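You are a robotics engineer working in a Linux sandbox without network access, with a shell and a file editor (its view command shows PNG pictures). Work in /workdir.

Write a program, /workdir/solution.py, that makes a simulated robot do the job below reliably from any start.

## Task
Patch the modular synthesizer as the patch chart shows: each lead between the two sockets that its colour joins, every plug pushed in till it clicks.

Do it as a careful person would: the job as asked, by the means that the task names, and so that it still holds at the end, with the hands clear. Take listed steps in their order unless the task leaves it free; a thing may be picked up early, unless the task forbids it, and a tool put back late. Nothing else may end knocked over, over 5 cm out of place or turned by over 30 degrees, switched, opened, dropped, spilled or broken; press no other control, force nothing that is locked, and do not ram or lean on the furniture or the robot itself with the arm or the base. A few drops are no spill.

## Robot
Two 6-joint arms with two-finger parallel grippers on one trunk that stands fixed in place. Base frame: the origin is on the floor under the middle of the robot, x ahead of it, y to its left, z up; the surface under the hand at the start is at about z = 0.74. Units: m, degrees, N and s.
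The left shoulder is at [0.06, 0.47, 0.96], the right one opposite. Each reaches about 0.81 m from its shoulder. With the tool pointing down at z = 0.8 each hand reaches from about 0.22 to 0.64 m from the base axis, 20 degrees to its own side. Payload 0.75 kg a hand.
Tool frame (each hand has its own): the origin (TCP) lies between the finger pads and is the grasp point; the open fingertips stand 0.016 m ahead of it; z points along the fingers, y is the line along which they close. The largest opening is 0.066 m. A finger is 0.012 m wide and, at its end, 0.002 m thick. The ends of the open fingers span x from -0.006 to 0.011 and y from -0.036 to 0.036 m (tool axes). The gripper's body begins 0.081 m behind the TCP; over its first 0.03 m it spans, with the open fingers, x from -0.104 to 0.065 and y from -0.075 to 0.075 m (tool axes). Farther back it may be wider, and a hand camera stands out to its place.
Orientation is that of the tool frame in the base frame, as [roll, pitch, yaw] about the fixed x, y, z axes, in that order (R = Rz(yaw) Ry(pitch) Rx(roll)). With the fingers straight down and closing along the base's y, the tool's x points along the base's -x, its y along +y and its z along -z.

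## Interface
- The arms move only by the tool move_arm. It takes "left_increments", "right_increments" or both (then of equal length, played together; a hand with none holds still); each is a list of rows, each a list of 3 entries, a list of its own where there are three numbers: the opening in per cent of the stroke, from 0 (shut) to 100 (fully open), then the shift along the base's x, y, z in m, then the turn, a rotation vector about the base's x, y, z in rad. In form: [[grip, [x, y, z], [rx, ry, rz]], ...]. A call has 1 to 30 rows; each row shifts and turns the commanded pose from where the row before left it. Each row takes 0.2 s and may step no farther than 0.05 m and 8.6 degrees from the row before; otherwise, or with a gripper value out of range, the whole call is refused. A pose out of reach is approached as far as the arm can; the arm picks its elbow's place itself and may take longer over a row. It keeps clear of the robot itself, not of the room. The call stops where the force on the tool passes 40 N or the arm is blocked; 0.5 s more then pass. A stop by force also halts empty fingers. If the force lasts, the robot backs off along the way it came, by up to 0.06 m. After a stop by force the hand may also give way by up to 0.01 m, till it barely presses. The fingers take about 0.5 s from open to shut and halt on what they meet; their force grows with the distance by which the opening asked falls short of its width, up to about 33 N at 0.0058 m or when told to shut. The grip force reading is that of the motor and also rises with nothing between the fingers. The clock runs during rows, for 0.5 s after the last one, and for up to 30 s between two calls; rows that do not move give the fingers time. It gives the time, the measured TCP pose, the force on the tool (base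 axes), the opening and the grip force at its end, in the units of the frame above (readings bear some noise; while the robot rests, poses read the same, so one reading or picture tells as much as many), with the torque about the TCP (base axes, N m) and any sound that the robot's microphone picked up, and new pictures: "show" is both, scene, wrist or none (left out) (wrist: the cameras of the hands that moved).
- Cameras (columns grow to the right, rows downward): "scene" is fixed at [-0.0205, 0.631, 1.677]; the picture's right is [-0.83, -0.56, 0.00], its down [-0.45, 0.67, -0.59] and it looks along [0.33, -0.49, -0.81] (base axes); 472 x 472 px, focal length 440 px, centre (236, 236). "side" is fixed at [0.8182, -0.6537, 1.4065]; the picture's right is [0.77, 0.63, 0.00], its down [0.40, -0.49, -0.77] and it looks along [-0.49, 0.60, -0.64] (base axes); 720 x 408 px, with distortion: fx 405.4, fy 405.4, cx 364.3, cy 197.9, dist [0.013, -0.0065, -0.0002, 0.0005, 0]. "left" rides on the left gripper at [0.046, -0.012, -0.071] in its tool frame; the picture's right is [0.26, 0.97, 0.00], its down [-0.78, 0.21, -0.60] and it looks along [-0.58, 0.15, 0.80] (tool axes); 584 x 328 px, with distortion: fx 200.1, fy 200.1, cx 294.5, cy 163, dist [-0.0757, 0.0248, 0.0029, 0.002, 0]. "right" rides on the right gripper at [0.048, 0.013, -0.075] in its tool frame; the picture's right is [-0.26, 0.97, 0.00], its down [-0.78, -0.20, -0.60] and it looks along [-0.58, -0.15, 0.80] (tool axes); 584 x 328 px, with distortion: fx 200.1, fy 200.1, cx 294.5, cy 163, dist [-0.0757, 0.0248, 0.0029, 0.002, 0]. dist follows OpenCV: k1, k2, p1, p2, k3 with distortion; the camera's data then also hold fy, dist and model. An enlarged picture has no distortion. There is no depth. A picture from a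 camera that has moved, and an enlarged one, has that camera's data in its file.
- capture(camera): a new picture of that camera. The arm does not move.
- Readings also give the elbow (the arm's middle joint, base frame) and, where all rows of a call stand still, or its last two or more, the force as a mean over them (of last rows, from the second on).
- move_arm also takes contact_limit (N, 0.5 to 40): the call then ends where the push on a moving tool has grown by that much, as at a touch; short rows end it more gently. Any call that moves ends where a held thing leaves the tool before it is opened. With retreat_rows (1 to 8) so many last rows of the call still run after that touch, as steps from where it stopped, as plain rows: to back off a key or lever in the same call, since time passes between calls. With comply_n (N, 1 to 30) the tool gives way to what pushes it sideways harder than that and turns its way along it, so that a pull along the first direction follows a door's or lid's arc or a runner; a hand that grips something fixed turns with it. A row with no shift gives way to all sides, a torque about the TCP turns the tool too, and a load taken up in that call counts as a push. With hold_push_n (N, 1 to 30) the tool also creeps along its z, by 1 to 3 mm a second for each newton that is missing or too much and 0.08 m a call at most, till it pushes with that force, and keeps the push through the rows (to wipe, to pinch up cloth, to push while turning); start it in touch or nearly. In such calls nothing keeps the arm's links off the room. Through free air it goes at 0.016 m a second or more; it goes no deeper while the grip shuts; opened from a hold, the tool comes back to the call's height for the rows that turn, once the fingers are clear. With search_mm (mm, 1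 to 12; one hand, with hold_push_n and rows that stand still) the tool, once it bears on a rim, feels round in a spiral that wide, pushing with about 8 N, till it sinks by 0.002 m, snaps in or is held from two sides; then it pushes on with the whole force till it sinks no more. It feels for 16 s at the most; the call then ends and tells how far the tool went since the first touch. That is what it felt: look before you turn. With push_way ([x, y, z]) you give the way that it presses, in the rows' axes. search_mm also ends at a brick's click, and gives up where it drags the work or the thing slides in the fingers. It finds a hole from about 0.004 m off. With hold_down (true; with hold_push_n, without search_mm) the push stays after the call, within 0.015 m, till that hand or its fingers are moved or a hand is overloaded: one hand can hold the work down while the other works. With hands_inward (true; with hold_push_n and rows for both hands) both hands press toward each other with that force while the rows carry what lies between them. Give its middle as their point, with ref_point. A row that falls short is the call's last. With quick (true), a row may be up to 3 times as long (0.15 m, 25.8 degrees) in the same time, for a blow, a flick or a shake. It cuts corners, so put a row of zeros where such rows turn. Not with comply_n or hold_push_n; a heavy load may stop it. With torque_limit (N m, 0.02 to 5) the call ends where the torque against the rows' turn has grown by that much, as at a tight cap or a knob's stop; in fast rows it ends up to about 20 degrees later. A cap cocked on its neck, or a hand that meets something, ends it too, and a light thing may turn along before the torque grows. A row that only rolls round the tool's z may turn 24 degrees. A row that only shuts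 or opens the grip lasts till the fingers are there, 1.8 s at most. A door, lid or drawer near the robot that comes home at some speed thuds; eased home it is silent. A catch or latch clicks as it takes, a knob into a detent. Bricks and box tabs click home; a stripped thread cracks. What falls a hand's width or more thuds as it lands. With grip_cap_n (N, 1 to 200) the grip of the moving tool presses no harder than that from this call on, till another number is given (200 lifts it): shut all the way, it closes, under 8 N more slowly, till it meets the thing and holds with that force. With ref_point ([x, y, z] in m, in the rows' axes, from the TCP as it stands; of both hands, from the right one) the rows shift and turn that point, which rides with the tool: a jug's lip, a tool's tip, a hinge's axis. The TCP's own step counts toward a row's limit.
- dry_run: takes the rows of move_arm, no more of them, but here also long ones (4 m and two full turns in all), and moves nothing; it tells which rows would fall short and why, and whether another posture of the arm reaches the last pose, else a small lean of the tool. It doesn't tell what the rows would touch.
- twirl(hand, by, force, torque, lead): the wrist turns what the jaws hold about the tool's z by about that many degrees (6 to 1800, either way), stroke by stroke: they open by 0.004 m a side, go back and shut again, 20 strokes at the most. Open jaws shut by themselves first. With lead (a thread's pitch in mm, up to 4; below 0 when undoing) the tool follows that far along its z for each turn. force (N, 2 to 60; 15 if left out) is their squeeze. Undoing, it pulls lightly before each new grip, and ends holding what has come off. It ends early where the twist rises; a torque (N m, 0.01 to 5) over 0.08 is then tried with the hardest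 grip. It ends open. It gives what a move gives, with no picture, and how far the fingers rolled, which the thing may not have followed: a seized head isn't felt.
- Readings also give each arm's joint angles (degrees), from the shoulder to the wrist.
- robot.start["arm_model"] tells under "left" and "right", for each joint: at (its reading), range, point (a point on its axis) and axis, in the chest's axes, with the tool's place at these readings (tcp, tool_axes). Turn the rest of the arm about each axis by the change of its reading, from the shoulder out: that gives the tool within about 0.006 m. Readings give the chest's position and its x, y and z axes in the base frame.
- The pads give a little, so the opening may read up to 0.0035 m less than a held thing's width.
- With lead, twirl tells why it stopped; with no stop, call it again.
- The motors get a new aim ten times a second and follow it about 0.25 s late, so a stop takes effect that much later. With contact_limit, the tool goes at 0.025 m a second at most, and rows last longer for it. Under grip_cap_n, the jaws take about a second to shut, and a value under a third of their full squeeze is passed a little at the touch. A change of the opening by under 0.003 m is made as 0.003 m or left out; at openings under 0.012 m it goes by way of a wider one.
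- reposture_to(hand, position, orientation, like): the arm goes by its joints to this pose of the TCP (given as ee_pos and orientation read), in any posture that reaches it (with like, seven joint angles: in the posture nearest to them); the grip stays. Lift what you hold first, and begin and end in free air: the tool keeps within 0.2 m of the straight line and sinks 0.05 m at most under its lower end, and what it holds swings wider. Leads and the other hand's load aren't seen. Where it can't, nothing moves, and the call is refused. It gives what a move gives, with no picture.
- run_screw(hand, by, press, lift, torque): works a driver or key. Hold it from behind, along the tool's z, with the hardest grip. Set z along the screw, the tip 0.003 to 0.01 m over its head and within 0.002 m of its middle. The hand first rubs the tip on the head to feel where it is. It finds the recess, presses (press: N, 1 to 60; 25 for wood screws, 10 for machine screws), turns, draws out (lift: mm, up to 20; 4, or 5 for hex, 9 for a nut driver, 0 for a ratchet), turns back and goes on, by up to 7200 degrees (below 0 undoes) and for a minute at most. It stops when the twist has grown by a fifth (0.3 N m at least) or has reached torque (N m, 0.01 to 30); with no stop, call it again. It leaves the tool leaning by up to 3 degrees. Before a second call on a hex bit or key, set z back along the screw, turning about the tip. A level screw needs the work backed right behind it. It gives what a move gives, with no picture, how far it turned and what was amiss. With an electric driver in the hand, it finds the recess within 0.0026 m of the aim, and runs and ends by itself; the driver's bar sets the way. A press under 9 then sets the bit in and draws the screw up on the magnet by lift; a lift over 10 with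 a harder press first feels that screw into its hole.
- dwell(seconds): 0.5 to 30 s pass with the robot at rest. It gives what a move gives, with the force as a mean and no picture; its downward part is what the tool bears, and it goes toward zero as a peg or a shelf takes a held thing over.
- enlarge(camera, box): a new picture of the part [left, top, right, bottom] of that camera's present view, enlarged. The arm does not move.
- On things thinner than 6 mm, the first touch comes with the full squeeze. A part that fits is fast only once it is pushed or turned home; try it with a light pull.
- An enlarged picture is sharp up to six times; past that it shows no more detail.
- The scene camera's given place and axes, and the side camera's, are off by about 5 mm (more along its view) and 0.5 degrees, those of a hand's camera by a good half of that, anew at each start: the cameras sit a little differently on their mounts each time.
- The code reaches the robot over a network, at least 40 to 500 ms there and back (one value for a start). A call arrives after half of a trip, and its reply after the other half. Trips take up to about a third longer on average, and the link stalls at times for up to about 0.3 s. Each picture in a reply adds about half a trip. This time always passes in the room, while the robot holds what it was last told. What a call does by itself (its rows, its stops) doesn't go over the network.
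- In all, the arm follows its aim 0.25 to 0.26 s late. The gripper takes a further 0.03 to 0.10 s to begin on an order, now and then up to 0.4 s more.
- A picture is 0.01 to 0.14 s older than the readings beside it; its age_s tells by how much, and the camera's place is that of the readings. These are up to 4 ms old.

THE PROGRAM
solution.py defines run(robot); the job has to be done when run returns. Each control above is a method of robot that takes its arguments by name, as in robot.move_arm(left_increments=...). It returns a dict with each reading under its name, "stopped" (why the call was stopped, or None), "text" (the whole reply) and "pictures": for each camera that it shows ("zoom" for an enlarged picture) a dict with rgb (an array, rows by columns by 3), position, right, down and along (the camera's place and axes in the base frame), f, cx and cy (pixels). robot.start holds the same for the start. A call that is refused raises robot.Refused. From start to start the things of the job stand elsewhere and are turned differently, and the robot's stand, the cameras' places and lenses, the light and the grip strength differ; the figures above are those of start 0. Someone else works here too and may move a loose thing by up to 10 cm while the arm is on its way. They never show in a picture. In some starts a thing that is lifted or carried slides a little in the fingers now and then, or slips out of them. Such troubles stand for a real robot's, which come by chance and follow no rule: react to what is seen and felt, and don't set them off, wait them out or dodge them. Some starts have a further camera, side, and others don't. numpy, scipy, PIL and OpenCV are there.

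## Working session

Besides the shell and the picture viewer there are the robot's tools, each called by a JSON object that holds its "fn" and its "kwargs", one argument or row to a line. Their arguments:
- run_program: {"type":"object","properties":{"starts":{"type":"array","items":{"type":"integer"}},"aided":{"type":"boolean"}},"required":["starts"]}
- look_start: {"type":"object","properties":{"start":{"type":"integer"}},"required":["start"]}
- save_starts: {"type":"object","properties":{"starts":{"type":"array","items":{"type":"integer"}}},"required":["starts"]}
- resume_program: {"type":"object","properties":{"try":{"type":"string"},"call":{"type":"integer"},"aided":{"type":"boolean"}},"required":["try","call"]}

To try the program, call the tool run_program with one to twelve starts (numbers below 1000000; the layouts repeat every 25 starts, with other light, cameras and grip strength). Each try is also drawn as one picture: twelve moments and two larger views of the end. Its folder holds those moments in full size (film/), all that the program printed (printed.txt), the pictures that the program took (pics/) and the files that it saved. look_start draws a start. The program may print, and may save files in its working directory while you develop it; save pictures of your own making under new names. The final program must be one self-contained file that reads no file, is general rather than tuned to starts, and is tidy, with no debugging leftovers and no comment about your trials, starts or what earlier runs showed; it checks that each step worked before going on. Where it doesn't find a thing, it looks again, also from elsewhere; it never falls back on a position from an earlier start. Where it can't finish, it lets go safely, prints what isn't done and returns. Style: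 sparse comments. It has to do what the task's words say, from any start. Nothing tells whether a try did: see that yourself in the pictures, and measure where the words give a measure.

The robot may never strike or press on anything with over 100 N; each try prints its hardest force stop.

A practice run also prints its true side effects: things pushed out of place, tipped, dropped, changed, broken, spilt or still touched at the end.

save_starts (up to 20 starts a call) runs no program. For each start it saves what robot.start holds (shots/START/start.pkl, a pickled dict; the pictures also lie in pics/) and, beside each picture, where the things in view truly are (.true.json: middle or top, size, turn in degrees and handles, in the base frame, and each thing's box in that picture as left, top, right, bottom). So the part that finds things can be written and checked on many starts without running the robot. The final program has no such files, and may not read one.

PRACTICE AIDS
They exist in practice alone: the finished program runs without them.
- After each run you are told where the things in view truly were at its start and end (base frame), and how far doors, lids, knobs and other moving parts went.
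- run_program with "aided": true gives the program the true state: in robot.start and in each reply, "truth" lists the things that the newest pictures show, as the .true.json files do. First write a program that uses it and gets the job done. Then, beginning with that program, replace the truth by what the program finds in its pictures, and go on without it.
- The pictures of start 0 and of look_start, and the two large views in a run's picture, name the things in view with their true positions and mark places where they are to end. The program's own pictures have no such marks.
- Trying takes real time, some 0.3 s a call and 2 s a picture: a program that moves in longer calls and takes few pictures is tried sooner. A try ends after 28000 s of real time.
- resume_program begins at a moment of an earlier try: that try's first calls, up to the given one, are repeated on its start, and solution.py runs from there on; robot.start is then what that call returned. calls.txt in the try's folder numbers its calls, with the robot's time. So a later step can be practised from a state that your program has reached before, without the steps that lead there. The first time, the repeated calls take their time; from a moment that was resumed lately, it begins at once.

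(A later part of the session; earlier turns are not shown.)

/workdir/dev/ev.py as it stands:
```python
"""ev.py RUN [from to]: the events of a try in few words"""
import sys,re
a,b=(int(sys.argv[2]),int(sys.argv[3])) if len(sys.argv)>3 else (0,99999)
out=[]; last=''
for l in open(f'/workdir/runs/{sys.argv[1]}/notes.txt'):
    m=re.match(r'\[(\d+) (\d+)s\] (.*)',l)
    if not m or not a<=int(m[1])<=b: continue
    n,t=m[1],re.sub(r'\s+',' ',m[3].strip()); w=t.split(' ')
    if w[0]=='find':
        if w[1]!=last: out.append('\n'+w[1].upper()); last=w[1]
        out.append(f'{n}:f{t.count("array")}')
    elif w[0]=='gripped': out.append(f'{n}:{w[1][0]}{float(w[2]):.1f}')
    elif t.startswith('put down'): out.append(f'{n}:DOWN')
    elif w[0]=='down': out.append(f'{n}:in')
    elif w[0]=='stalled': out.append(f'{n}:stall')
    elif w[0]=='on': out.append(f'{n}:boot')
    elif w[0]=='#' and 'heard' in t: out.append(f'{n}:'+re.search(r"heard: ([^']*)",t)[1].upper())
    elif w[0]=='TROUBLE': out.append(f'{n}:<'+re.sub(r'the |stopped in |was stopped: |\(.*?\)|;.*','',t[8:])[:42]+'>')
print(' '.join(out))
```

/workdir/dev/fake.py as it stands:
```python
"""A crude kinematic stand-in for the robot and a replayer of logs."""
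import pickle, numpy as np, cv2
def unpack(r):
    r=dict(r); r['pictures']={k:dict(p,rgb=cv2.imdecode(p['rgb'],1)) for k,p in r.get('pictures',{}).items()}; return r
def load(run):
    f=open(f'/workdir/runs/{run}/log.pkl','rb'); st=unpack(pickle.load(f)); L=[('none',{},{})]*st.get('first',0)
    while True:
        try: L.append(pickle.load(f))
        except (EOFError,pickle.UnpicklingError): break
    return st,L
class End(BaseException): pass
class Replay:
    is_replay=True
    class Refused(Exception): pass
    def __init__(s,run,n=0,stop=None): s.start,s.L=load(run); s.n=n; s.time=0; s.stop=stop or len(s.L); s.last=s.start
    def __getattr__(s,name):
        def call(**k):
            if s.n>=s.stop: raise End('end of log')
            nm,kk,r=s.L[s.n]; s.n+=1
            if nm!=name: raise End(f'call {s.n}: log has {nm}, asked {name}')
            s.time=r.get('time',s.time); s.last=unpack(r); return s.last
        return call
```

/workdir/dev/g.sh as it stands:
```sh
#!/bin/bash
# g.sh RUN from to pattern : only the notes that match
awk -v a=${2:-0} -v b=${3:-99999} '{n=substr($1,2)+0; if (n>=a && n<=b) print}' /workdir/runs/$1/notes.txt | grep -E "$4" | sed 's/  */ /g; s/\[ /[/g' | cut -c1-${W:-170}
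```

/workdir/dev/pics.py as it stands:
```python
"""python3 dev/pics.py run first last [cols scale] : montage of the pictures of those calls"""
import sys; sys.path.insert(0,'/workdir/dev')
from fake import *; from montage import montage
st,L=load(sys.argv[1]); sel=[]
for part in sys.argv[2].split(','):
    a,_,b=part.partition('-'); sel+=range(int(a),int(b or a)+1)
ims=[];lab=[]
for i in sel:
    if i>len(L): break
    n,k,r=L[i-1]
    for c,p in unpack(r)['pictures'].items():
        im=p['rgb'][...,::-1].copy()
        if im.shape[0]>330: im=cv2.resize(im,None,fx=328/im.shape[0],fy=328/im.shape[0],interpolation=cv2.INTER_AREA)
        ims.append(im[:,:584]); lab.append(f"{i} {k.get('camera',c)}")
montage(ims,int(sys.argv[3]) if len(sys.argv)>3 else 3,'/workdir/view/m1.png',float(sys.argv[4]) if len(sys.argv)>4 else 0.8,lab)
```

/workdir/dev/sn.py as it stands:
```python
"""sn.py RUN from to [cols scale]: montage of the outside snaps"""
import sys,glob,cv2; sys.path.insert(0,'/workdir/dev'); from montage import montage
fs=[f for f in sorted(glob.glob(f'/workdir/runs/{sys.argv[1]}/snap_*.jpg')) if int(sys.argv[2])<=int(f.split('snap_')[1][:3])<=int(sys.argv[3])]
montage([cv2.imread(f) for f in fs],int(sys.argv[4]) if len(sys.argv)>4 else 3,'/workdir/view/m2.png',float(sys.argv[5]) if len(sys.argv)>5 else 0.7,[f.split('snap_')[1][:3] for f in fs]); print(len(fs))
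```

View /workdir/view/m1.png

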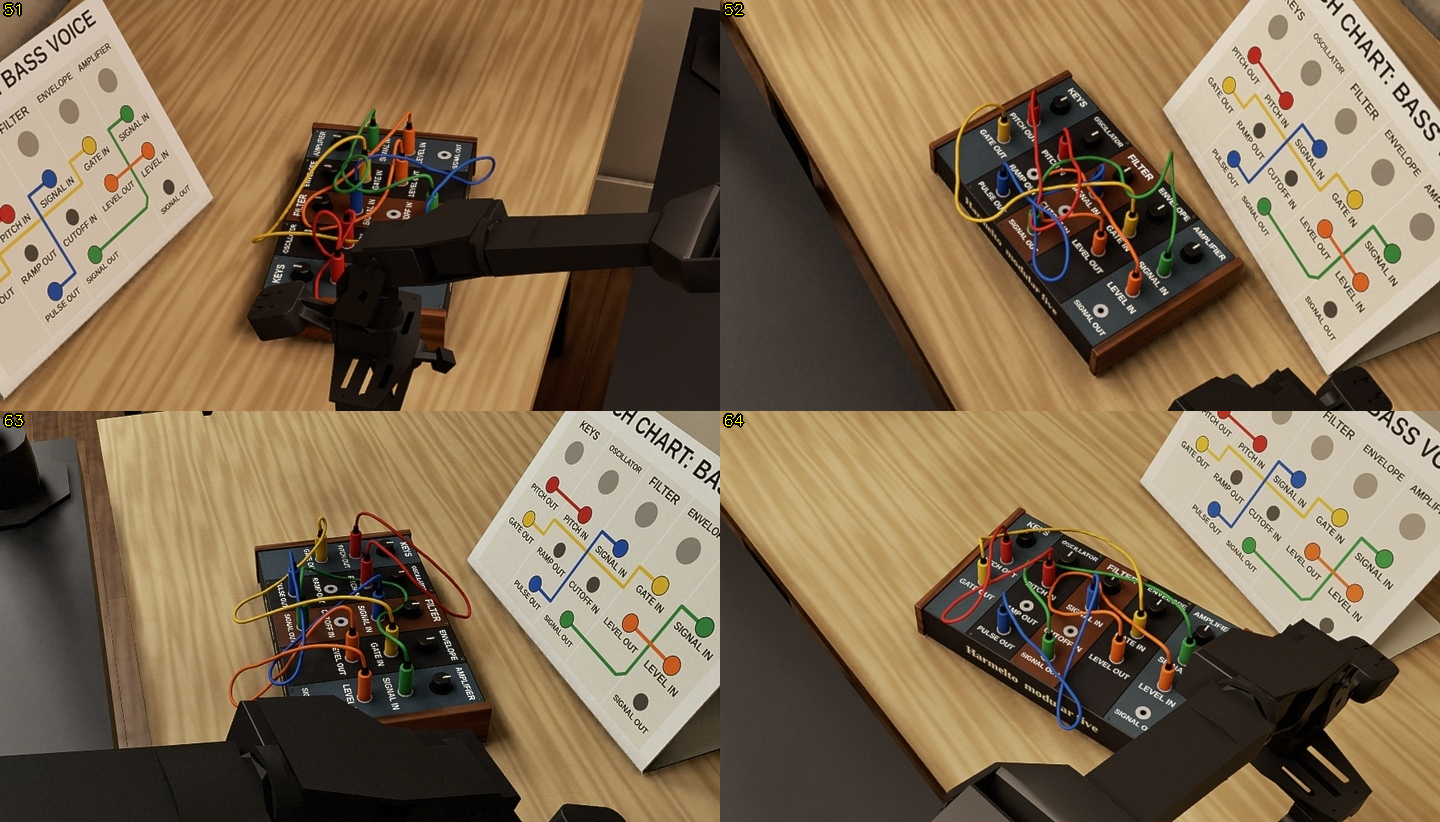

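```bash
cd /workdir; python3 dev/sn.py 018_start67 224 253 3 0.75; python3 dev/pics.py 018_start67 229-236 4 0.62; python3 - <<'E'
import cv2,numpy as np
a,b=cv2.imread('view/m2.png'),cv2.imread('view/m1.png'); w=max(a.shape[1],b.shape[1])
cv2.imwrite('view/m1.png',np.vstack([np.pad(x,((0,0),(0,w-x.shape[1]),(0,0))) for x in(a,b)]))
E
cat > dev/both.py <<'E'
import cv2,numpy as np
a,b=cv2.imread('/workdir/view/m2.png'),cv2.imread('/workdir/view/m1.png'); w=max(a.shape[1],b.shape[1])
cv2.imwrite('/workdir/view/m1.png',np.vstack([np.pad(x,((0,0),(0,w-x.shape[1]),(0,0))) for x in(a,b)]))
E
```

```text
4
```

View /workdir/view/m1.png

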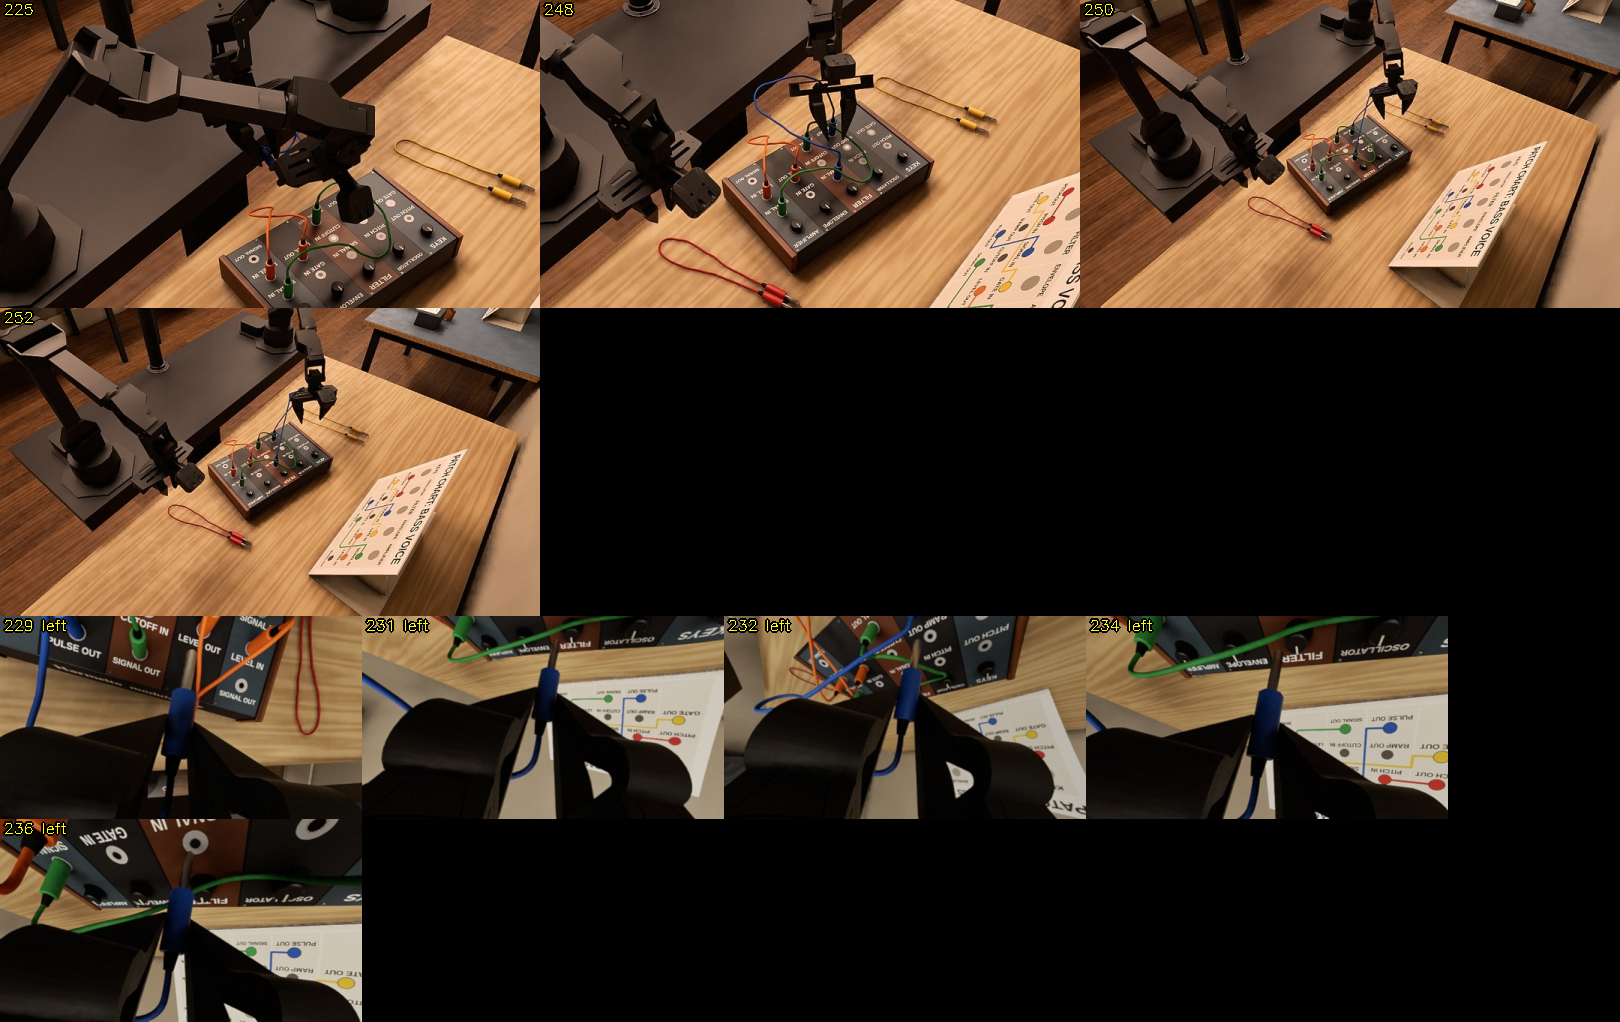

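```bash
cd /workdir; for s in 50 71 54; do echo "== $s"; python3 dev/ev.py 018_start$s 0 $([ $s = 54 ] && echo 450 || echo 330); done
```

```text
== 50

ORANGE 28:f2 33:l4.8 44:r13.6 48:f1 54:l4.8 59:DOWN 63:<right arm out of reach> 66:<left hand has lost its grip on plug> 67:DOWN 72:THUD 72:<right arm row 6 : held thing left tool> 76:f1 78:THUD 86:r4.8 88:<plug cannot be passed on as right hand hol> 89:DOWN 96:f1 103:r4.8 114:l11.8 118:<left hand has lost its grip on plug> 119:DOWN 125:f1 130:<left arm row 6 : force on tool passed its > 
GREEN 133:f2 139:l4.8 151:r13.4 155:f1 161:l0.0 163:<left hand missed plug> 
BLUE 208:f0 209:f0 211:f1 211:<blue plug cannot be reached> 216:<plug was not seen in right hand> 217:DOWN 222:f2 228:r4.8 239:l13.6 252:in 256:stall 265:in 269:stall 276:in 280:stall 289:in 293:stall 300:in 304:stall 305:<pin did not find its socket> 306:DOWN 313:f0 316:f2 323:r4.8
== 71

ORANGE 26:f0 28:f2 33:l4.8 45:r13.4 49:f1 54:l4.8 57:<left arm row 7 : held thing left tool> 67:in 70:stall 79:in 82:stall 89:in 92:SNAP 98:f0 99:f0 100:f1 106:l0.0 108:<left hand missed plug> 110:f1 116:l0.0 118:<left hand missed plug> 120:f1 126:l0.0 128:<left hand missed plug> 130:f1 136:l0.0 138:<left hand missed plug> 140:f1 146:l0.0 148:<left hand missed plug> 
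GREEN 150:f2 156:l0.0 158:<left hand missed plug> 160:f2 166:l0.0 168:<left hand missed plug> 170:f2 176:l0.0 178:<left hand missed plug> 180:f2 186:l0.0 188:<left hand missed plug> 190:f2 196:l0.0 198:<left hand missed plug> 200:f2 206:l0.0 208:<left hand missed plug> 
BLUE 211:f2 216:r4.8 228:l0.0 230:<left hand missed plug> 243:l0.0 245:<left hand missed plug> 258:l12.0 270:<right arm row 1 : held thing left tool> 275:f1 282:r0.0 284:<right hand missed plug> 288:f1 295:r4.4 297:<plug cannot be passed on as right hand hol> 299:DOWN 305:f1 312:r4.8 324:l13.7
== 54

ORANGE 27:f0 30:f1 36:l13.2 47:r4.8 58:l13.4 69:r3.1 71:<right hand missed plug> 85:r4.8 97:l13.7 109:r4.8 120:l13.7 132:r4.8 143:l13.4 155:r4.8 167:l13.7 172:f1 174:<orange plug is not where it was> 184:in 188:SNAP 193:f1 196:<orange plug is not where it was> 200:f1 203:<orange plug is not where it was> 207:f1 210:<orange plug is not where it was> 214:f1 219:<orange plug is not where it was> 
GREEN 222:f2 227:l4.8 238:r13.7 242:f1 247:l4.8 256:in 261:SNAP 275:r13.7 286:in 290:SNAP 
BLUE 295:f2 301:r4.8 312:l13.2 316:f1 321:r4.8 331:in 337:SNAP 350:l13.4 361:in 365:SNAP 
YELLOW 370:f0 371:f0 372:f2 378:l4.8 381:<left hand has lost its grip on plug> 382:DOWN 383:<left arm row 11 : held thing left tool> 386:f1 392:l4.8 402:r13.7 407:f1 415:l4.8 425:in 430:SNAP 436:<left arm row 7 : held thing left tool> 439:f1 446:r13.4 449:<right arm row 7 : force on tool passed its>
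```

```bash
cd /workdir; dev/g.sh 018_start50 54 73 'plan|in hand|put down|#|carry|miss' ; python3 dev/pics.py 018_start50 46-75 4 0.66
```

```text
[55 158s] miss left [2.17 0.42 7.05] [-0.02 -0.93 0.41 0.33 -0.26 0.07]
[56 158s] in hand left [38.13 0.02 4.19] -84.44 along 34.64 score 1.05 4.80
[56 158s] insert plan right (3, 1) [-56.03 24.99] 0.00 [51.81 46.49 74.7 -1.48 36.89 2.91]
[56 158s] insert plan right (4, 1) [-31.18 24.98] 0.04 [51.08 38.97 88.53 -17.39 33.9 38.91]
[56 158s] insert plan right (3, 1) [-56.01 25. ] 0.00 [51.81 46.49 74.7 -1.49 36.89 2.94]
[56 158s] carry left [316.09 187.79 932.19] [-3.68 2.37 -12.66] 0.01
[57 163s] miss left [-3.75 3.05 0.42] [-0.57 -0.35 0.34 -0.2 -0.19 -0.25]
[58 169s] miss right [1.05 9.03 0.79] [-0.94 -0. -0.23 0.03 0.23 -0.16]
[59 169s] in hand right [8.65 0. 13.95] -12.14 along -4.78 score 0.69 13.60
[59 169s] insert plan left (3, 1) [48.87 24.98] 0.00 [-56.33 56.8 56.57 0.82 41.66 -1.79]
[59 169s] insert plan right (3, 1) [-55.07 22.29] 0.01 [51.9 46.3 75.73 -1.95 35.72 4.36]
[59 169s] insert plan left (4, 1) [52.88 29.66] 0.02 [-59.94 66.18 39.75 0.64 44.41 -1.23]
[59 169s] insert plan right (4, 1) [-42.57 19.48] 0.04 [49.04 39.12 88.16 -7.52 33.91 18.19]
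[59 169s] put down right [331.75 -208.77 765.91] [-16.43 28.62 -6.84] 8.81
[60 174s] miss right [13.18 26.01 -19.94] [-3.86 -0.03 0.98 0.89 2.14 -0.11]
[61 177s] miss right [10.25 22.07 -19.96] [-3.67 0.46 0.84 0.4 1.08 0.73]
[63 180s] # None ["right hand out of reach, approached as far as the arm can: row 5 (row 5: the arm would meet the robot's body; short by 0.011 m and 0.0 degrees)"]
[65 183s] miss right [0.63 9.75 -9.83] [-1.29 0.73 0.49 0.24 0.61 0.15]
[65 183s] insert plan left (3, 1) [48.95 24.97] 0.00 [-56.32 56.8 56.56 0.77 41.67 -1.66]
[65 183s] insert plan right (3, 1) [-54.87 22.29] 0.01 [51.93 46.31 75.72 -2.1 35.73 4.69]
[65 183s] insert plan left (4, 1) [52.97 29.66] 0.02 [-59.92 66.18 39.75 0.56 44.41 -1.08]
[65 183s] insert plan right (4, 1) [-42.35 19.49] 0.04 [49.07 39.12 88.16 -7.67 33.92 18.55]
[65 183s] handover plan [308.51 107.09 928.18] [4.87 20.88 -23.74 181.81] 0.30 [-39.95 29.96 84.93 -30.77 61.43 -36.26] [80.47 62.52 34.11 -46.95 74.29 -93.38]
[66 185s] miss left [-1.45 6.06 1.4 ] [-0.2 -0.13 -0.3 -0.95 -0.41 0.11]
[67 185s] put down left [252.03 62.94 752.59] [-81.18 -5.65 -9.98] 3.59
[68 190s] miss left [1.11 7.29 -3.26] [-0.77 0.27 -0.07 -0.43 0.2 -0.06]
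[69 192s] miss left [1.96 7.38 -2.25] [-0.88 -0. 0.18 -0.33 -0.33 -0.83]
[71 197s] miss left [1.52 -0.28 4.27] [0.17 -0.54 0.05 -0.27 0.09 0.29]
[72 200s] # stopped in row 6 (right hand): the held thing left the tool; the commanded pose is now the measured one ['heard: thud', 'stopped in row 6 (right hand): the he
```

View /workdir/view/m1.png

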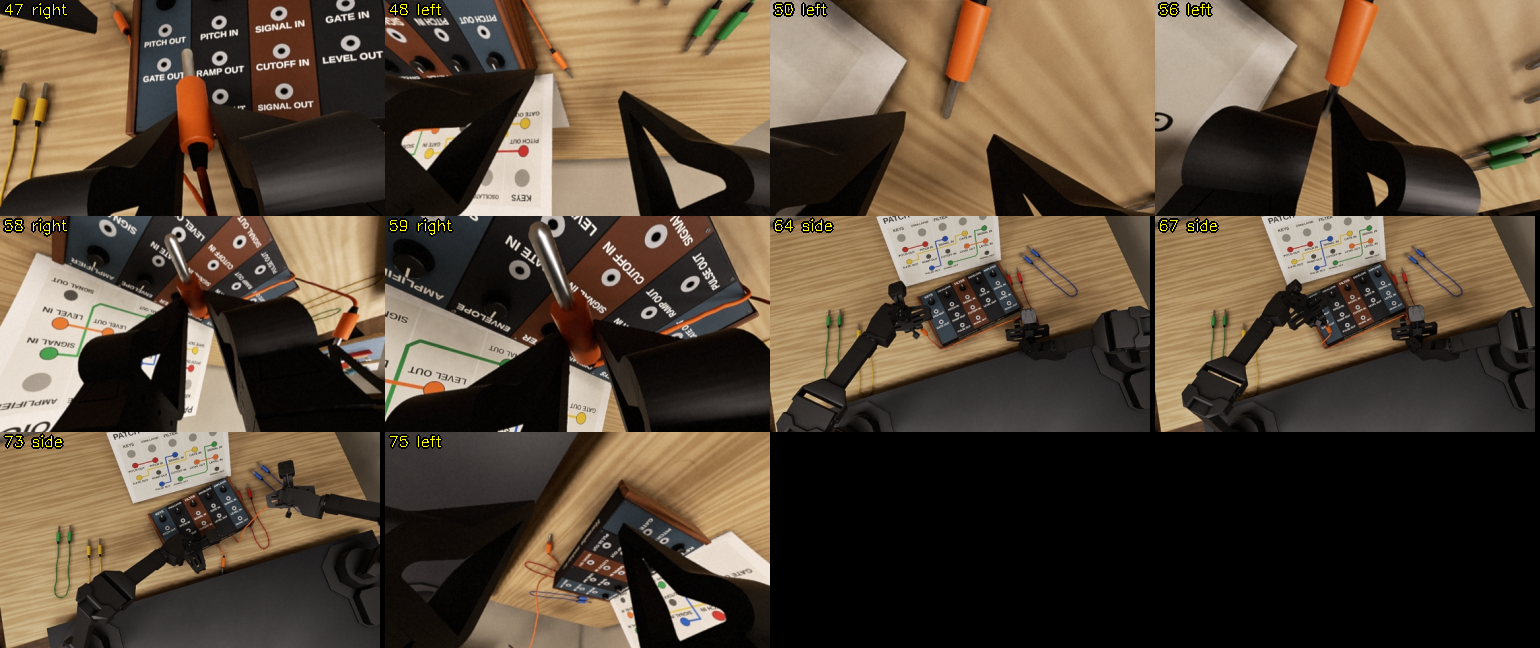

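```bash
cd /workdir; W=130 dev/g.sh 018_start71 54 108 'miss left|#|at grip|close|in hand left' | head -24; W=130 dev/g.sh 018_start53 440 475 'miss right|#|at grip|close' | head -12; grep -h "# stopped" runs/018_start*/notes.txt | sed 's/.*\] # //; s/row [0-9]*//; s/at [0-9]* N//' | cut -c1-170 | sort | uniq -c
```

```text
[55 138s] miss left [0.65 3.26 5.73] [-0.15 -0.5 -0.15 -0.05 -0.2 0.41]
[56 138s] in hand left [39.85 -0. 10.67] -88.78 along 36.08 score 1.04 4.80
[57 141s] # stopped in row 7 (left hand): the held thing left the tool; the commanded pose is now the measured one ['stopped in ro
[60 146s] miss left [-0.69 -1.06 -15.22] [-0.4 1.27 1.71 0.93 -2.27 -0.49]
[92 196s] # None ['heard: snap']
[98 207s] miss left [-5.31 -0.84 -12.65] [-0.29 0.37 1.88 1.1 -1.48 -0.57]
[99 210s] miss left [-4.29 0.56 -5.78] [-0.58 -0.21 1.79 1.8 -1.94 -1.14]
[100 211s] miss left [-1.49 -3.12 -11.39] [-0.15 0.72 1.13 1.28 -1.29 -0.55]
[101 217s] miss left [2.03 0.85 -17.27] [1.04 1.84 0.57 -2.19 -2.28 1.99]
[102 217s] close [413.87 147.14 747.18] 739.72 [0.16 0.99 -0.03] 1.01 plan 0.28 22.00
[103 219s] miss left [1.46 0.13 -12.92] [0.77 1.59 0.08 -1.97 -1.47 2.53]
[104 221s] miss left [1.49 0.43 -14.1 ] [0.76 1.85 -0.13 -1.89 -1.37 2.09]
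[105 223s] miss left [2.84 -2.11 -15.92] [0.71 2.04 -0.07 -1.84 -0.99 2.28]
[105 223s] at grip [2.84 -2.11 -14.92] [-3.6 1.5 2. ]
[108 227s] miss left [-1.79 -2.8 -12.61] [0.21 1.19 0.7 -1.63 -1.73 1.68]
[440 1044s] # None ['stops so far: 1, the hardest at 40 N']
[440 1044s] miss right [-2.45 2.44 -6.31] [-0.39 0.56 0.36 0.86 -0.21 -0.94]
[442 1047s] # None ['stops so far: 1, the hardest at 40 N']
[442 1047s] miss right [-6.59 1.89 -8.4 ] [-0.3 0.56 1.03 0.02 -0.2 -0.54]
[443 1051s] # None ['stops so far: 1, the hardest at 40 N']
[443 1051s] miss right [-2.24 1.49 -10.97] [-0.41 1.49 -0.33 1.2 0.09 -0.92]
[444 1051s] close [477.63 -303.9 746.77] 739.59 [0.96 -0.28 -0. ] 1.04 plan 0.19 22.00
[445 1054s] # None ['stops so far: 1, the hardest at 40 N']
[445 1054s] miss right [-2.77 3.36 -9.26] [-0.39 1.07 0.08 0.74 -0.03 -1.09]
[446 1056s] # None ['stops so far: 1, the hardest at 40 N']
[446 1056s] miss right [-2.17 2.56 -8.46] [-0.38 0.91 0.22 0.81 -0.43 -1.03]
[447 1058s] # None ['stops so far: 1, the hardest at 40 N']
      1 stopped in  (left hand): the force on the tool passed its limit  (the readings are from after the stop); the commanded pose is now the measured one ['heard: pop', 'stops 
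      3 stopped in  (left hand): the force on the tool passed its limit  (the readings are from after the stop); the commanded pose is now the measured one ['stops so far: 1, the
      1 stopped in  (left hand): the force on the tool passed its limit  (the readings are from after the stop); the commanded pose is now the measured one ['stops so far: 10, th
      1 stopped in  (left hand): the force on the tool passed its limit  (the readings are from after the stop); the commanded pose is now the measured one ['stops so far: 11, th
      1 stopped in  (left hand): the force on the tool passed its limit  (the readings are from after the stop); the commanded pose is now the measured one ['stops so far: 12, th
      1 stopped in  (left hand): the force on the tool passed its limit  (the readings are from after the stop); the commanded pose is now the measured one ['stops so far: 13, th
      1 stopped in  (left hand): the force on the tool passed its limit  (the readings are from after the stop); the commanded pose is now the measured one ['stops so far: 2, the
      2 stopped in  (left hand): the force on the tool passed its limit  (the readings are from after the stop); the commanded pose is now the measured one ['stops so far: 3, the
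      2 stopped in  (left hand): the force on the tool passed its limit  (the readings are from after the stop); the commanded pose is now the measured one ['stops so far: 4, the
      1 stopped in  (left hand): the force on the tool passed its limit  (the readings are from after the stop); the commanded pose is now the measured one ['stops so far: 5, the
      1 stopped in  (left hand): the force on the tool passed its limit  (the readings are from after the stop); the commanded pose is now the measured one ['stops so far: 6, the
      1 stopped in  (left hand): the force on the tool passed its limit  (the readings are from after the stop); the commanded pose is now the measured one ['stops so far: 7, the
      1 stopped in  (left hand): the force on the tool passed its limit  (the readings are from after the stop); the commanded pose is now the measured one ['stops so far: 8, the
      1 stopped in  (left hand): the force on the tool passed its limit  (the readings are from after the stop); the commanded pose is now the measured one ['stops so far: 9, the
      1 stopped in  (left hand): the held thing left the tool; the commanded pose is now the measured one ['heard: thud', 'stops so far: 1, the hardest ', 'stopped in row 1 (left
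      1 stopped in  (left hand): the held thing left the tool; the commanded pose is now the measured one ['stopped in row 1 (left hand): the held thing left the tool; the comman
      1 stopped in  (left hand): the held thing left the tool; the commanded pose is now the measured one ['stopped in row 11 (left hand): the held thing left the tool; the comma
      1 stopped in  (left hand): the held thing left the tool; the commanded pose is now the measured one ['stopped in row 4 (left hand): the held thing left the tool; the comman
      2 stopped in  (left hand): the held thing left the tool; the commanded pose is now the measured one ['stopped in row 7 (left hand): the held thing left the tool; the comman
      3 stopped in  (right hand): the force on the tool passed its limit  (the readings are from after the stop); the commanded pose is now the measured one ['stops so far: 1, th
      1 stopped in  (right hand): the force on the tool passed its limit  (the readings are from after the stop); the commanded pose is now the measured one ['stops so far: 10, t
      1 stopped in  (right hand): the force on the tool passed its limit  (the readings are from after the stop); the commanded pose is now the measured one ['stops so far: 11, t
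      1 stopped in  (right hand): the force on the tool passed its limit  (the readings are from after the stop); the commanded pose is now the measured one ['stops so far: 12, t
      1 stopped in  (right hand): the force on the tool passed its limit  (the readings are from after the stop); the commanded pose is now the measured one ['stops so far: 13, t
      1 stopped in  (right hand): the force on the tool passed its limit  (the readings are from after the stop); the commanded pose is now the measured one ['stops so far: 14, t
      1 stopped in  (right hand): the force on the tool passed its limit  (the readings are from after the stop); the commanded pose is now the measured one ['stops so far: 15, t
      1 stopped in  (right hand): the force on the tool passed its limit  (the readings are from after the stop); the commanded pose is now the measured one ['stops so far: 16, t
      2 stopped in  (right hand): the force on the tool passed its limit  (the readings are from after the stop); the commanded pose is now the measured one ['stops so far: 2, th
      2 stopped in  (right hand): the force on the tool passed its limit  (the readings are from after the stop); the commanded pose is now the measured one ['stops so far: 3, th
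      1 stopped in  (right hand): the force on the tool passed its limit  (the readings are from after the stop); the commanded pose is now the measured one ['stops so far: 4, th
      1 stopped in  (right hand): the force on the tool passed its limit  (the readings are from after the stop); the commanded pose is now the measured one ['stops so far: 5, th
      1 stopped in  (right hand): the force on the tool passed its limit  (the readings are from after the stop); the commanded pose is now the measured one ['stops so far: 6, th
      1 stopped in  (right hand): the force on the tool passed its limit  (the readings are from after the stop); the commanded pose is now the measured one ['stops so far: 7, th
      1 stopped in  (right hand): the force on the tool passed its limit  (the readings are from after the stop); the commanded pose is now the measured one ['stops so far: 8, th
      1 stopped in  (right hand): the force on the tool passed its limit  (the readings are from after the stop); the commanded pose is now the measured one ['stops so far: 9, th
      1 stopped in  (right hand): the held thing left the tool; the commanded pose is now the measured one ['heard: thud', 'stopped in row 6 (right hand): the held thing left the
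```

```bash
cd /workdir; ls; wc -l src/*; cat src/a_base.py
```

```text
dev
pics
runs
shots
solution.py
src
src_v1
src_v2
src_v3
start0
view
  189 src/a_base.py
  127 src/b_arm.py
  205 src/c_panel.py
  178 src/d_plug.py
  295 src/e_rig.py
  637 src/f_job.py
 1631 total
"""Patch the modular synthesizer as its chart shows.

Both arms are first calibrated against the socket rings. A plug is then picked up by its pin, passed
to the other hand, which takes the barrel from behind, and pushed into its socket till it clicks.
"""
import cv2
import numpy as np
from scipy import ndimage
from scipy.optimize import least_squares
from scipy.spatial.transform import Rotation

X, Y, Z = np.eye(3)
DEG = np.pi / 180
random = np.random.default_rng(0)


class Failed(Exception):
    pass


class Unreachable(Failed):
    pass


# ---------------------------------------------------------------- geometry (poses are 4 x 4, batched)

def norm(v):
    return np.linalg.norm(v, axis=-1)


def unit(v):
    return v / np.maximum(norm(v), 1e-12)[..., None]


def dot(a, b):
    return (a * b).sum(-1)


def over(x):
    return np.maximum(x, 0)


def vec(*parts):
    return np.stack(np.broadcast_arrays(*parts), -1).astype(float)


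def pose(position=(0, 0, 0), axes=np.eye(3)):
    position = np.asarray(position, float)
    out = np.zeros(np.broadcast_shapes(position.shape[:-1], axes.shape[:-2]) + (4, 4))
    out[..., :3, :3], out[..., :3, 3], out[..., 3, 3] = axes, position, 1
    return out


def spin(angle, i, j):
    out = pose(np.zeros(np.shape(angle) + (3,)))
    out[..., i, i] = out[..., j, j] = np.cos(angle)
    out[..., j, i], out[..., i, j] = np.sin(angle), -np.sin(angle)
    return out


def rx(angle):
    return spin(angle, 1, 2)


def ry(angle):
    return spin(angle, 2, 0)


def rz(angle):
    return spin(angle, 0, 1)


def place(frame):
    return frame[..., :3, 3]


def axis(frame, i=2):
    return frame[..., :3, i]


def inv(frame):
    axes = np.swapaxes(frame[..., :3, :3], -1, -2)
    return pose(-(axes @ frame[..., :3, 3:])[..., 0], axes)


def apply(frame, points):
    return np.asarray(points) @ np.swapaxes(frame[..., :3, :3], -1, -2) + frame[..., None, :3, 3]


def nudge(six):
    return pose(six[..., :3], Rotation.from_rotvec(six[..., 3:]).as_matrix())


def between(a, b):
    step = inv(a) @ b
    return np.concatenate([place(step), Rotation.from_matrix(step[..., :3, :3]).as_rotvec()], -1)


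def turn_between(a, b):
    return Rotation.from_matrix(b[..., :3, :3] @ np.swapaxes(a[..., :3, :3], -1, -2)).as_rotvec()


def facing(position, direction):
    """A pose with z along the direction and y level."""
    return (pose(position) @ rz(np.arctan2(direction[..., 1], direction[..., 0]))
            @ ry(np.arctan2(norm(direction[..., :2]), direction[..., 2])))


def box_distance(points, low, high):
    out = np.maximum(low - points, points - high)
    return norm(over(out)) + np.minimum(out.max(-1), 0)


def rod_distance(points, a, b):
    share = np.clip((points - a) @ (b - a) / dot(b - a, b - a), 0, 1)
    return norm(points - a - share[..., None] * (b - a))


def minimise(cost, middle, spread, rounds=14, size=300, first=1500):
    """Evolutionary search; cost takes a batch of parameter rows."""
    middle, spread = np.array(middle, float), np.array(spread, float)
    pool = np.vstack([middle, middle + spread * random.uniform(-1, 1, (first, len(middle)))])
    costs = cost(pool)
    for turn in range(rounds):
        keep = np.argsort(costs)[:max(size // (3 + turn), 12)]
        pool, costs = pool[keep], costs[keep]
        a, b, c = pool[random.integers(len(pool), size=(3, size))]
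        young = a + (b - c) * random.uniform(0, 1, (size, 1))
        young += spread * random.normal(size=young.shape) * 0.12 * 0.7 ** turn
        pool, costs = np.vstack([pool, young]), np.concatenate([costs, cost(young)])
    return pool[costs.argmin()], costs.min()


# ---------------------------------------------------------------- pictures

def camera_pose(picture):
    axes = np.stack([picture['right'], picture['down'], picture['along']], 1)
    return pose(picture['position'], Rotation.from_matrix(axes).as_matrix())


def sample(image, pixels):
    flat = np.nan_to_num(pixels, nan=-9).clip(-9, 9999).astype(np.float32).reshape(-1, pixels.shape[-2], 2)
    parts = [cv2.remap(image, part, None, cv2.INTER_LINEAR) for part in np.array_split(flat, len(flat) // 30000 + 1)]
    return np.concatenate(parts).reshape(pixels.shape[:-1] + image.shape[2:])


def blur(image, sigma):
    return cv2.GaussianBlur(image.astype(np.float32), (0, 0), sigma)


def chroma(rgb):
    """log(red / green) + i log(green / blue), with the camera's tone curve taken out."""
    rgb = rgb.astype(np.float32)
    return np.log((rgb + 4) / (315 - rgb)) @ np.complex64([1, 1j - 1, -1j])


class View:
    def __init__(self, picture, frame, cast=0):
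        self.rgb, self.pose, self.cast = np.asarray(picture['rgb']), frame, cast
        self.f = np.array([picture['f'], picture.get('fy', picture['f'])], float)
        self.centre = np.array([picture['cx'], picture['cy']], float)
        self.dist = np.array(picture.get('dist', np.zeros(5)), float)
        self.size = np.array(self.rgb.shape[1::-1])

    def project(self, points, frame=None):
        frame = self.pose if frame is None else frame
        local = (points - place(frame)) @ frame[:3, :3]
        flat = local[..., :2] / np.where(local[..., 2:] > 0.005, local[..., 2:], np.nan)
        if self.dist.any():
            k1, k2, p1, p2, k3 = self.dist
            x, y = flat[..., 0], flat[..., 1]
            r = x * x + y * y
            gain = 1 + r * (k1 + r * (k2 + r * k3)) + 2 * (p1 * y + p2 * x)
            flat = flat * gain[..., None] + r[..., None] * [p2, p1]
        return flat * self.f + self.centre

    def rays(self, pixels):
        flat = (np.reshape(pixels, (-1, 1, 2)) - self.centre) / self.f
        flat = cv2.undistortPointsIter(flat, np.eye(3), self.dist, None, None, (cv2.TERM_CRITERIA_COUNT, 25, 0))
        return unit(np.c_[flat[:, 0], np.ones(len(flat))] @ self.pose[:3, :3].T)

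    def shows(self, points, border=0):
        pixels = self.project(points)
        return ((pixels >= border) & (pixels <= self.size - 1 - border)).all(-1)

    def rectify(self, plane, half, step):
        """The picture laid on the x-y plane of a pose; returns it with each pixel's place in that plane."""
        grid = vec(*np.meshgrid(*(np.arange(-h, h, step) for h in half), indexing='ij'), 0)
        return sample(self.rgb, self.project(apply(plane, grid))), grid
```

```bash
cd /workdir; cat src/b_arm.py
```

```text
# ---------------------------------------------------------------- the arms

UPPER_ARM, FOREARM, HAND = 0.3059, 0.3, 0.2
STROKE = 0.066
JOINT_LOW = np.array([-120, -60, 22, -150, 16, -166]) * DEG
JOINT_HIGH = np.array([120, 78, 155, 150, 118, 166]) * DEG
JOINT_STOPS = np.array([[-170, -90, 5, -172, 3, -172], [170, 80.5, 164, 172, 124.5, 172]]) * DEG
PLAY = np.array([0.17, 0.62, 0.43, 0.25, 0.1, 0.22]) * DEG
STIFFNESS = np.array([43, 235, 250, 40, 90, 20])

# Balls (x, y, z, radius) that cover the hand; a finger's y counts from its pad.
FINGER_BALLS = np.array([
    [0, 1, 13.5, 2], [7.5, 1, 14, 2], [3.5, 2, 9, 3], [-1, 3, 3, 4], [7, 3, 3, 4], [-3, 5, -5, 5], [7.5, 5.5, -5, 5.5],
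    [-5, 7, -15, 6], [8, 9, -15, 7], [-8, 11, -30, 10], [12, 13, -30, 11], [-16, 14, -52, 14], [14, 16, -50, 15],
    [0, 15, -73, 22]]) / 1000
BODY_BALLS = np.array([
    [0, -56, -94, 27], [0, -20, -94, 27], [0, 20, -94, 27], [0, 56, -94, 27], [-87, 0, -125, 36], [-45, 0, -125, 26],
    [0, 0, -130, 40], [0, 0, -168, 40], [0, 0, -205, 45]]) / 1000
CAMERA_BALL = np.array([53, 13, -87, 14]) / 1000
# The outline of a fingertip as the hand camera sees it.
FINGER_OUTLINE = np.array([[-15, 3.63, -25], [-1.2, -0.17, 15], [8.87, 0.09, 15.6], [14.6, 14.8, -15]]) / 1000


def sag(joints):
    """How far gravity pulls the joints off their command."""
    fore = joints[..., 1] + joints[..., 2]
    lever = np.sin(fore) + 0.3 * (np.sin(fore) * np.cos(joints[..., 4])
                                  + np.cos(fore) * np.cos(joints[..., 3]) * np.sin(joints[..., 4]))
    return vec(0, 0.62 * (1.6 * np.sin(joints[..., 1]) + lever), 0.48 * lever, 0, 0, 0) * DEG


class Arm:
    def __init__(self, start, side):
        self.side, self.sign = side, 1 if side == 'left' else -1
        self.shoulder = np.add(start['chest position'], start['arm_model'][side]['point'][1])
        self.offset = np.zeros(6)
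        self.read(start)
        self.mount = self.given_mount = inv(self.tool) @ camera_pose(start['pictures'][side])
        self.lens = View(start['pictures'][side], self.mount)
        self.command = self.reading - sag(self.joints)
        self.grip, self.cast, self.unsure = STROKE, 0, False
        # The held plug's pose in the tool's frame: as last seen, and as it was taken.
        self.hold = self.anchor = None

    def read(self, reply):
        axes = Rotation.from_euler('xyz', reply[self.side + '_orientation'], degrees=True).as_matrix()
        self.reading = self.solve(pose(reply[self.side + '_ee_pos'], axes))
        self.opening, self.angles = reply[self.side + '_opening'], reply[self.side + '_joint angles']
        self.wrench = np.r_[reply.get(self.side + '_mean force', reply[self.side + '_force']), reply[self.side + '_torque']]

    @property
    def joints(self):
        return self.reading + self.offset

    @property
    def tool(self):
        return self.forward(self.joints)

    def chain(self, joints):
        q = np.moveaxis(joints, -1, 0)
        elbow = pose(self.shoulder) @ rz(q[0]) @ ry(q[1]) @ pose(UPPER_ARM * Z)
        wrist = elbow @ ry(q[2]) @ pose(FOREARM * Z)
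        return elbow, wrist, wrist @ rz(q[3]) @ ry(q[4]) @ rz(q[5]) @ pose(HAND * Z)

    def forward(self, joints):
        return self.chain(joints)[2]

    def solve(self, tool):
        wrist = place(tool) - HAND * axis(tool) - self.shoulder
        waist = np.arctan2(wrist[..., 1], wrist[..., 0])
        bend = (dot(wrist, wrist) - UPPER_ARM ** 2 - FOREARM ** 2) / (2 * UPPER_ARM * FOREARM)
        elbow = np.arccos(np.clip(bend, -1, 1))
        lift = (np.arctan2(norm(wrist[..., :2]), wrist[..., 2])
                - np.arctan2(FOREARM * np.sin(elbow), UPPER_ARM + FOREARM * np.cos(elbow)))
        w = ry(-lift - elbow) @ rz(-waist) @ tool
        # Out of reach shows as a negative elbow angle.
        return vec(waist, lift, elbow - over(bend - 1), np.arctan2(w[..., 1, 2], w[..., 0, 2]),
                   np.arccos(np.clip(w[..., 2, 2], -1, 1)), np.arctan2(w[..., 2, 1], -w[..., 2, 0]))

    def strain(self, joints):
        """Zero inside the joints' working range."""
        reading = joints - self.offset
        return (over(JOINT_LOW - reading) + over(reading - JOINT_HIGH)).sum(-1)

    def awkward(self, joints):
        """Soft cost of a posture: near a joint's limit or a singularity."""
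        q = joints - self.offset
        return (30 * self.strain(joints) + 3 * over(35 * DEG - q[..., 4]) ** 2 + 3 * over(35 * DEG - q[..., 2]) ** 2
                + 0.1 * q[..., 3] ** 2 + 0.02 * q[..., 5] ** 2)

    def balls(self, joints, opening):
        elbow, wrist, tool = self.chain(joints)
        finger = FINGER_BALLS + [0, opening / 2, 0, 0]
        hand = np.vstack([finger, finger * [1, -1, 1, 1], CAMERA_BALL * [1, -self.sign, 1, 1], BODY_BALLS])
        links = [apply(end, np.outer([0, -0.06, -0.12, -0.18, -0.24], Z)) for end in (wrist, elbow)]
        return np.concatenate([apply(tool, hand[:, :3])] + links, -2), np.r_[hand[:, 3], np.full(10, 0.045)]

    def yielding(self, joints, wrench):
        """How far the command must lie beyond the joints for the tool to exert a force and torque."""
        tool, moved = self.forward(joints), self.forward(joints + 1e-5 * np.eye(6))
        return wrench @ np.c_[place(moved) - place(tool), turn_between(tool, moved)].T / 1e-5 / STIFFNESS

    def commands(self, path, speed):
        """One command a row for a path of true joint angles, allowing for sag and for the play in the joints."""
        readings = np.vstack([self.reading, path - self.offset])
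        lead = self.command - self.reading + sag(self.joints)
        slack = np.clip(lead, -PLAY, PLAY)
        rest = np.clip(lead - slack, -0.3 * PLAY, 0.3 * PLAY)
        commands = [self.command]
        for before, now in zip(readings, readings[1:]):
            way = np.clip((now - before) / (0.03 * DEG), -1, 1)
            slack = np.where(way * slack > 0.7 * PLAY * abs(way), slack,
                             slack + abs(way) * (0.8 * PLAY * np.sign(way) - slack))
            commands.append(now - sag(now + self.offset) + slack + rest)
        commands = np.array(commands)
        poses = self.forward(commands)
        steps = between(poses[:-1], poses[1:])
        clock = np.r_[0, np.cumsum(np.maximum(norm(steps[:, :3]) / (0.2 * speed), norm(steps[:, 3:]) / 0.125))]
        ticks = np.linspace(0, clock[-1], int(clock[-1] * 1.1) + 2)[1:]
        return vec(*(np.interp(np.r_[ticks, clock[-1]], clock, joint) for joint in commands.T))

    def rows(self, commands):
        poses = self.forward(np.vstack([self.command, commands]))
        return [[float(100 * self.grip / STROKE), shift.tolist(), turn.tolist()]
                for shift, turn in zip(np.diff(place(poses), axis=0), turn_between(poses[:-1], poses[1:]))]
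```

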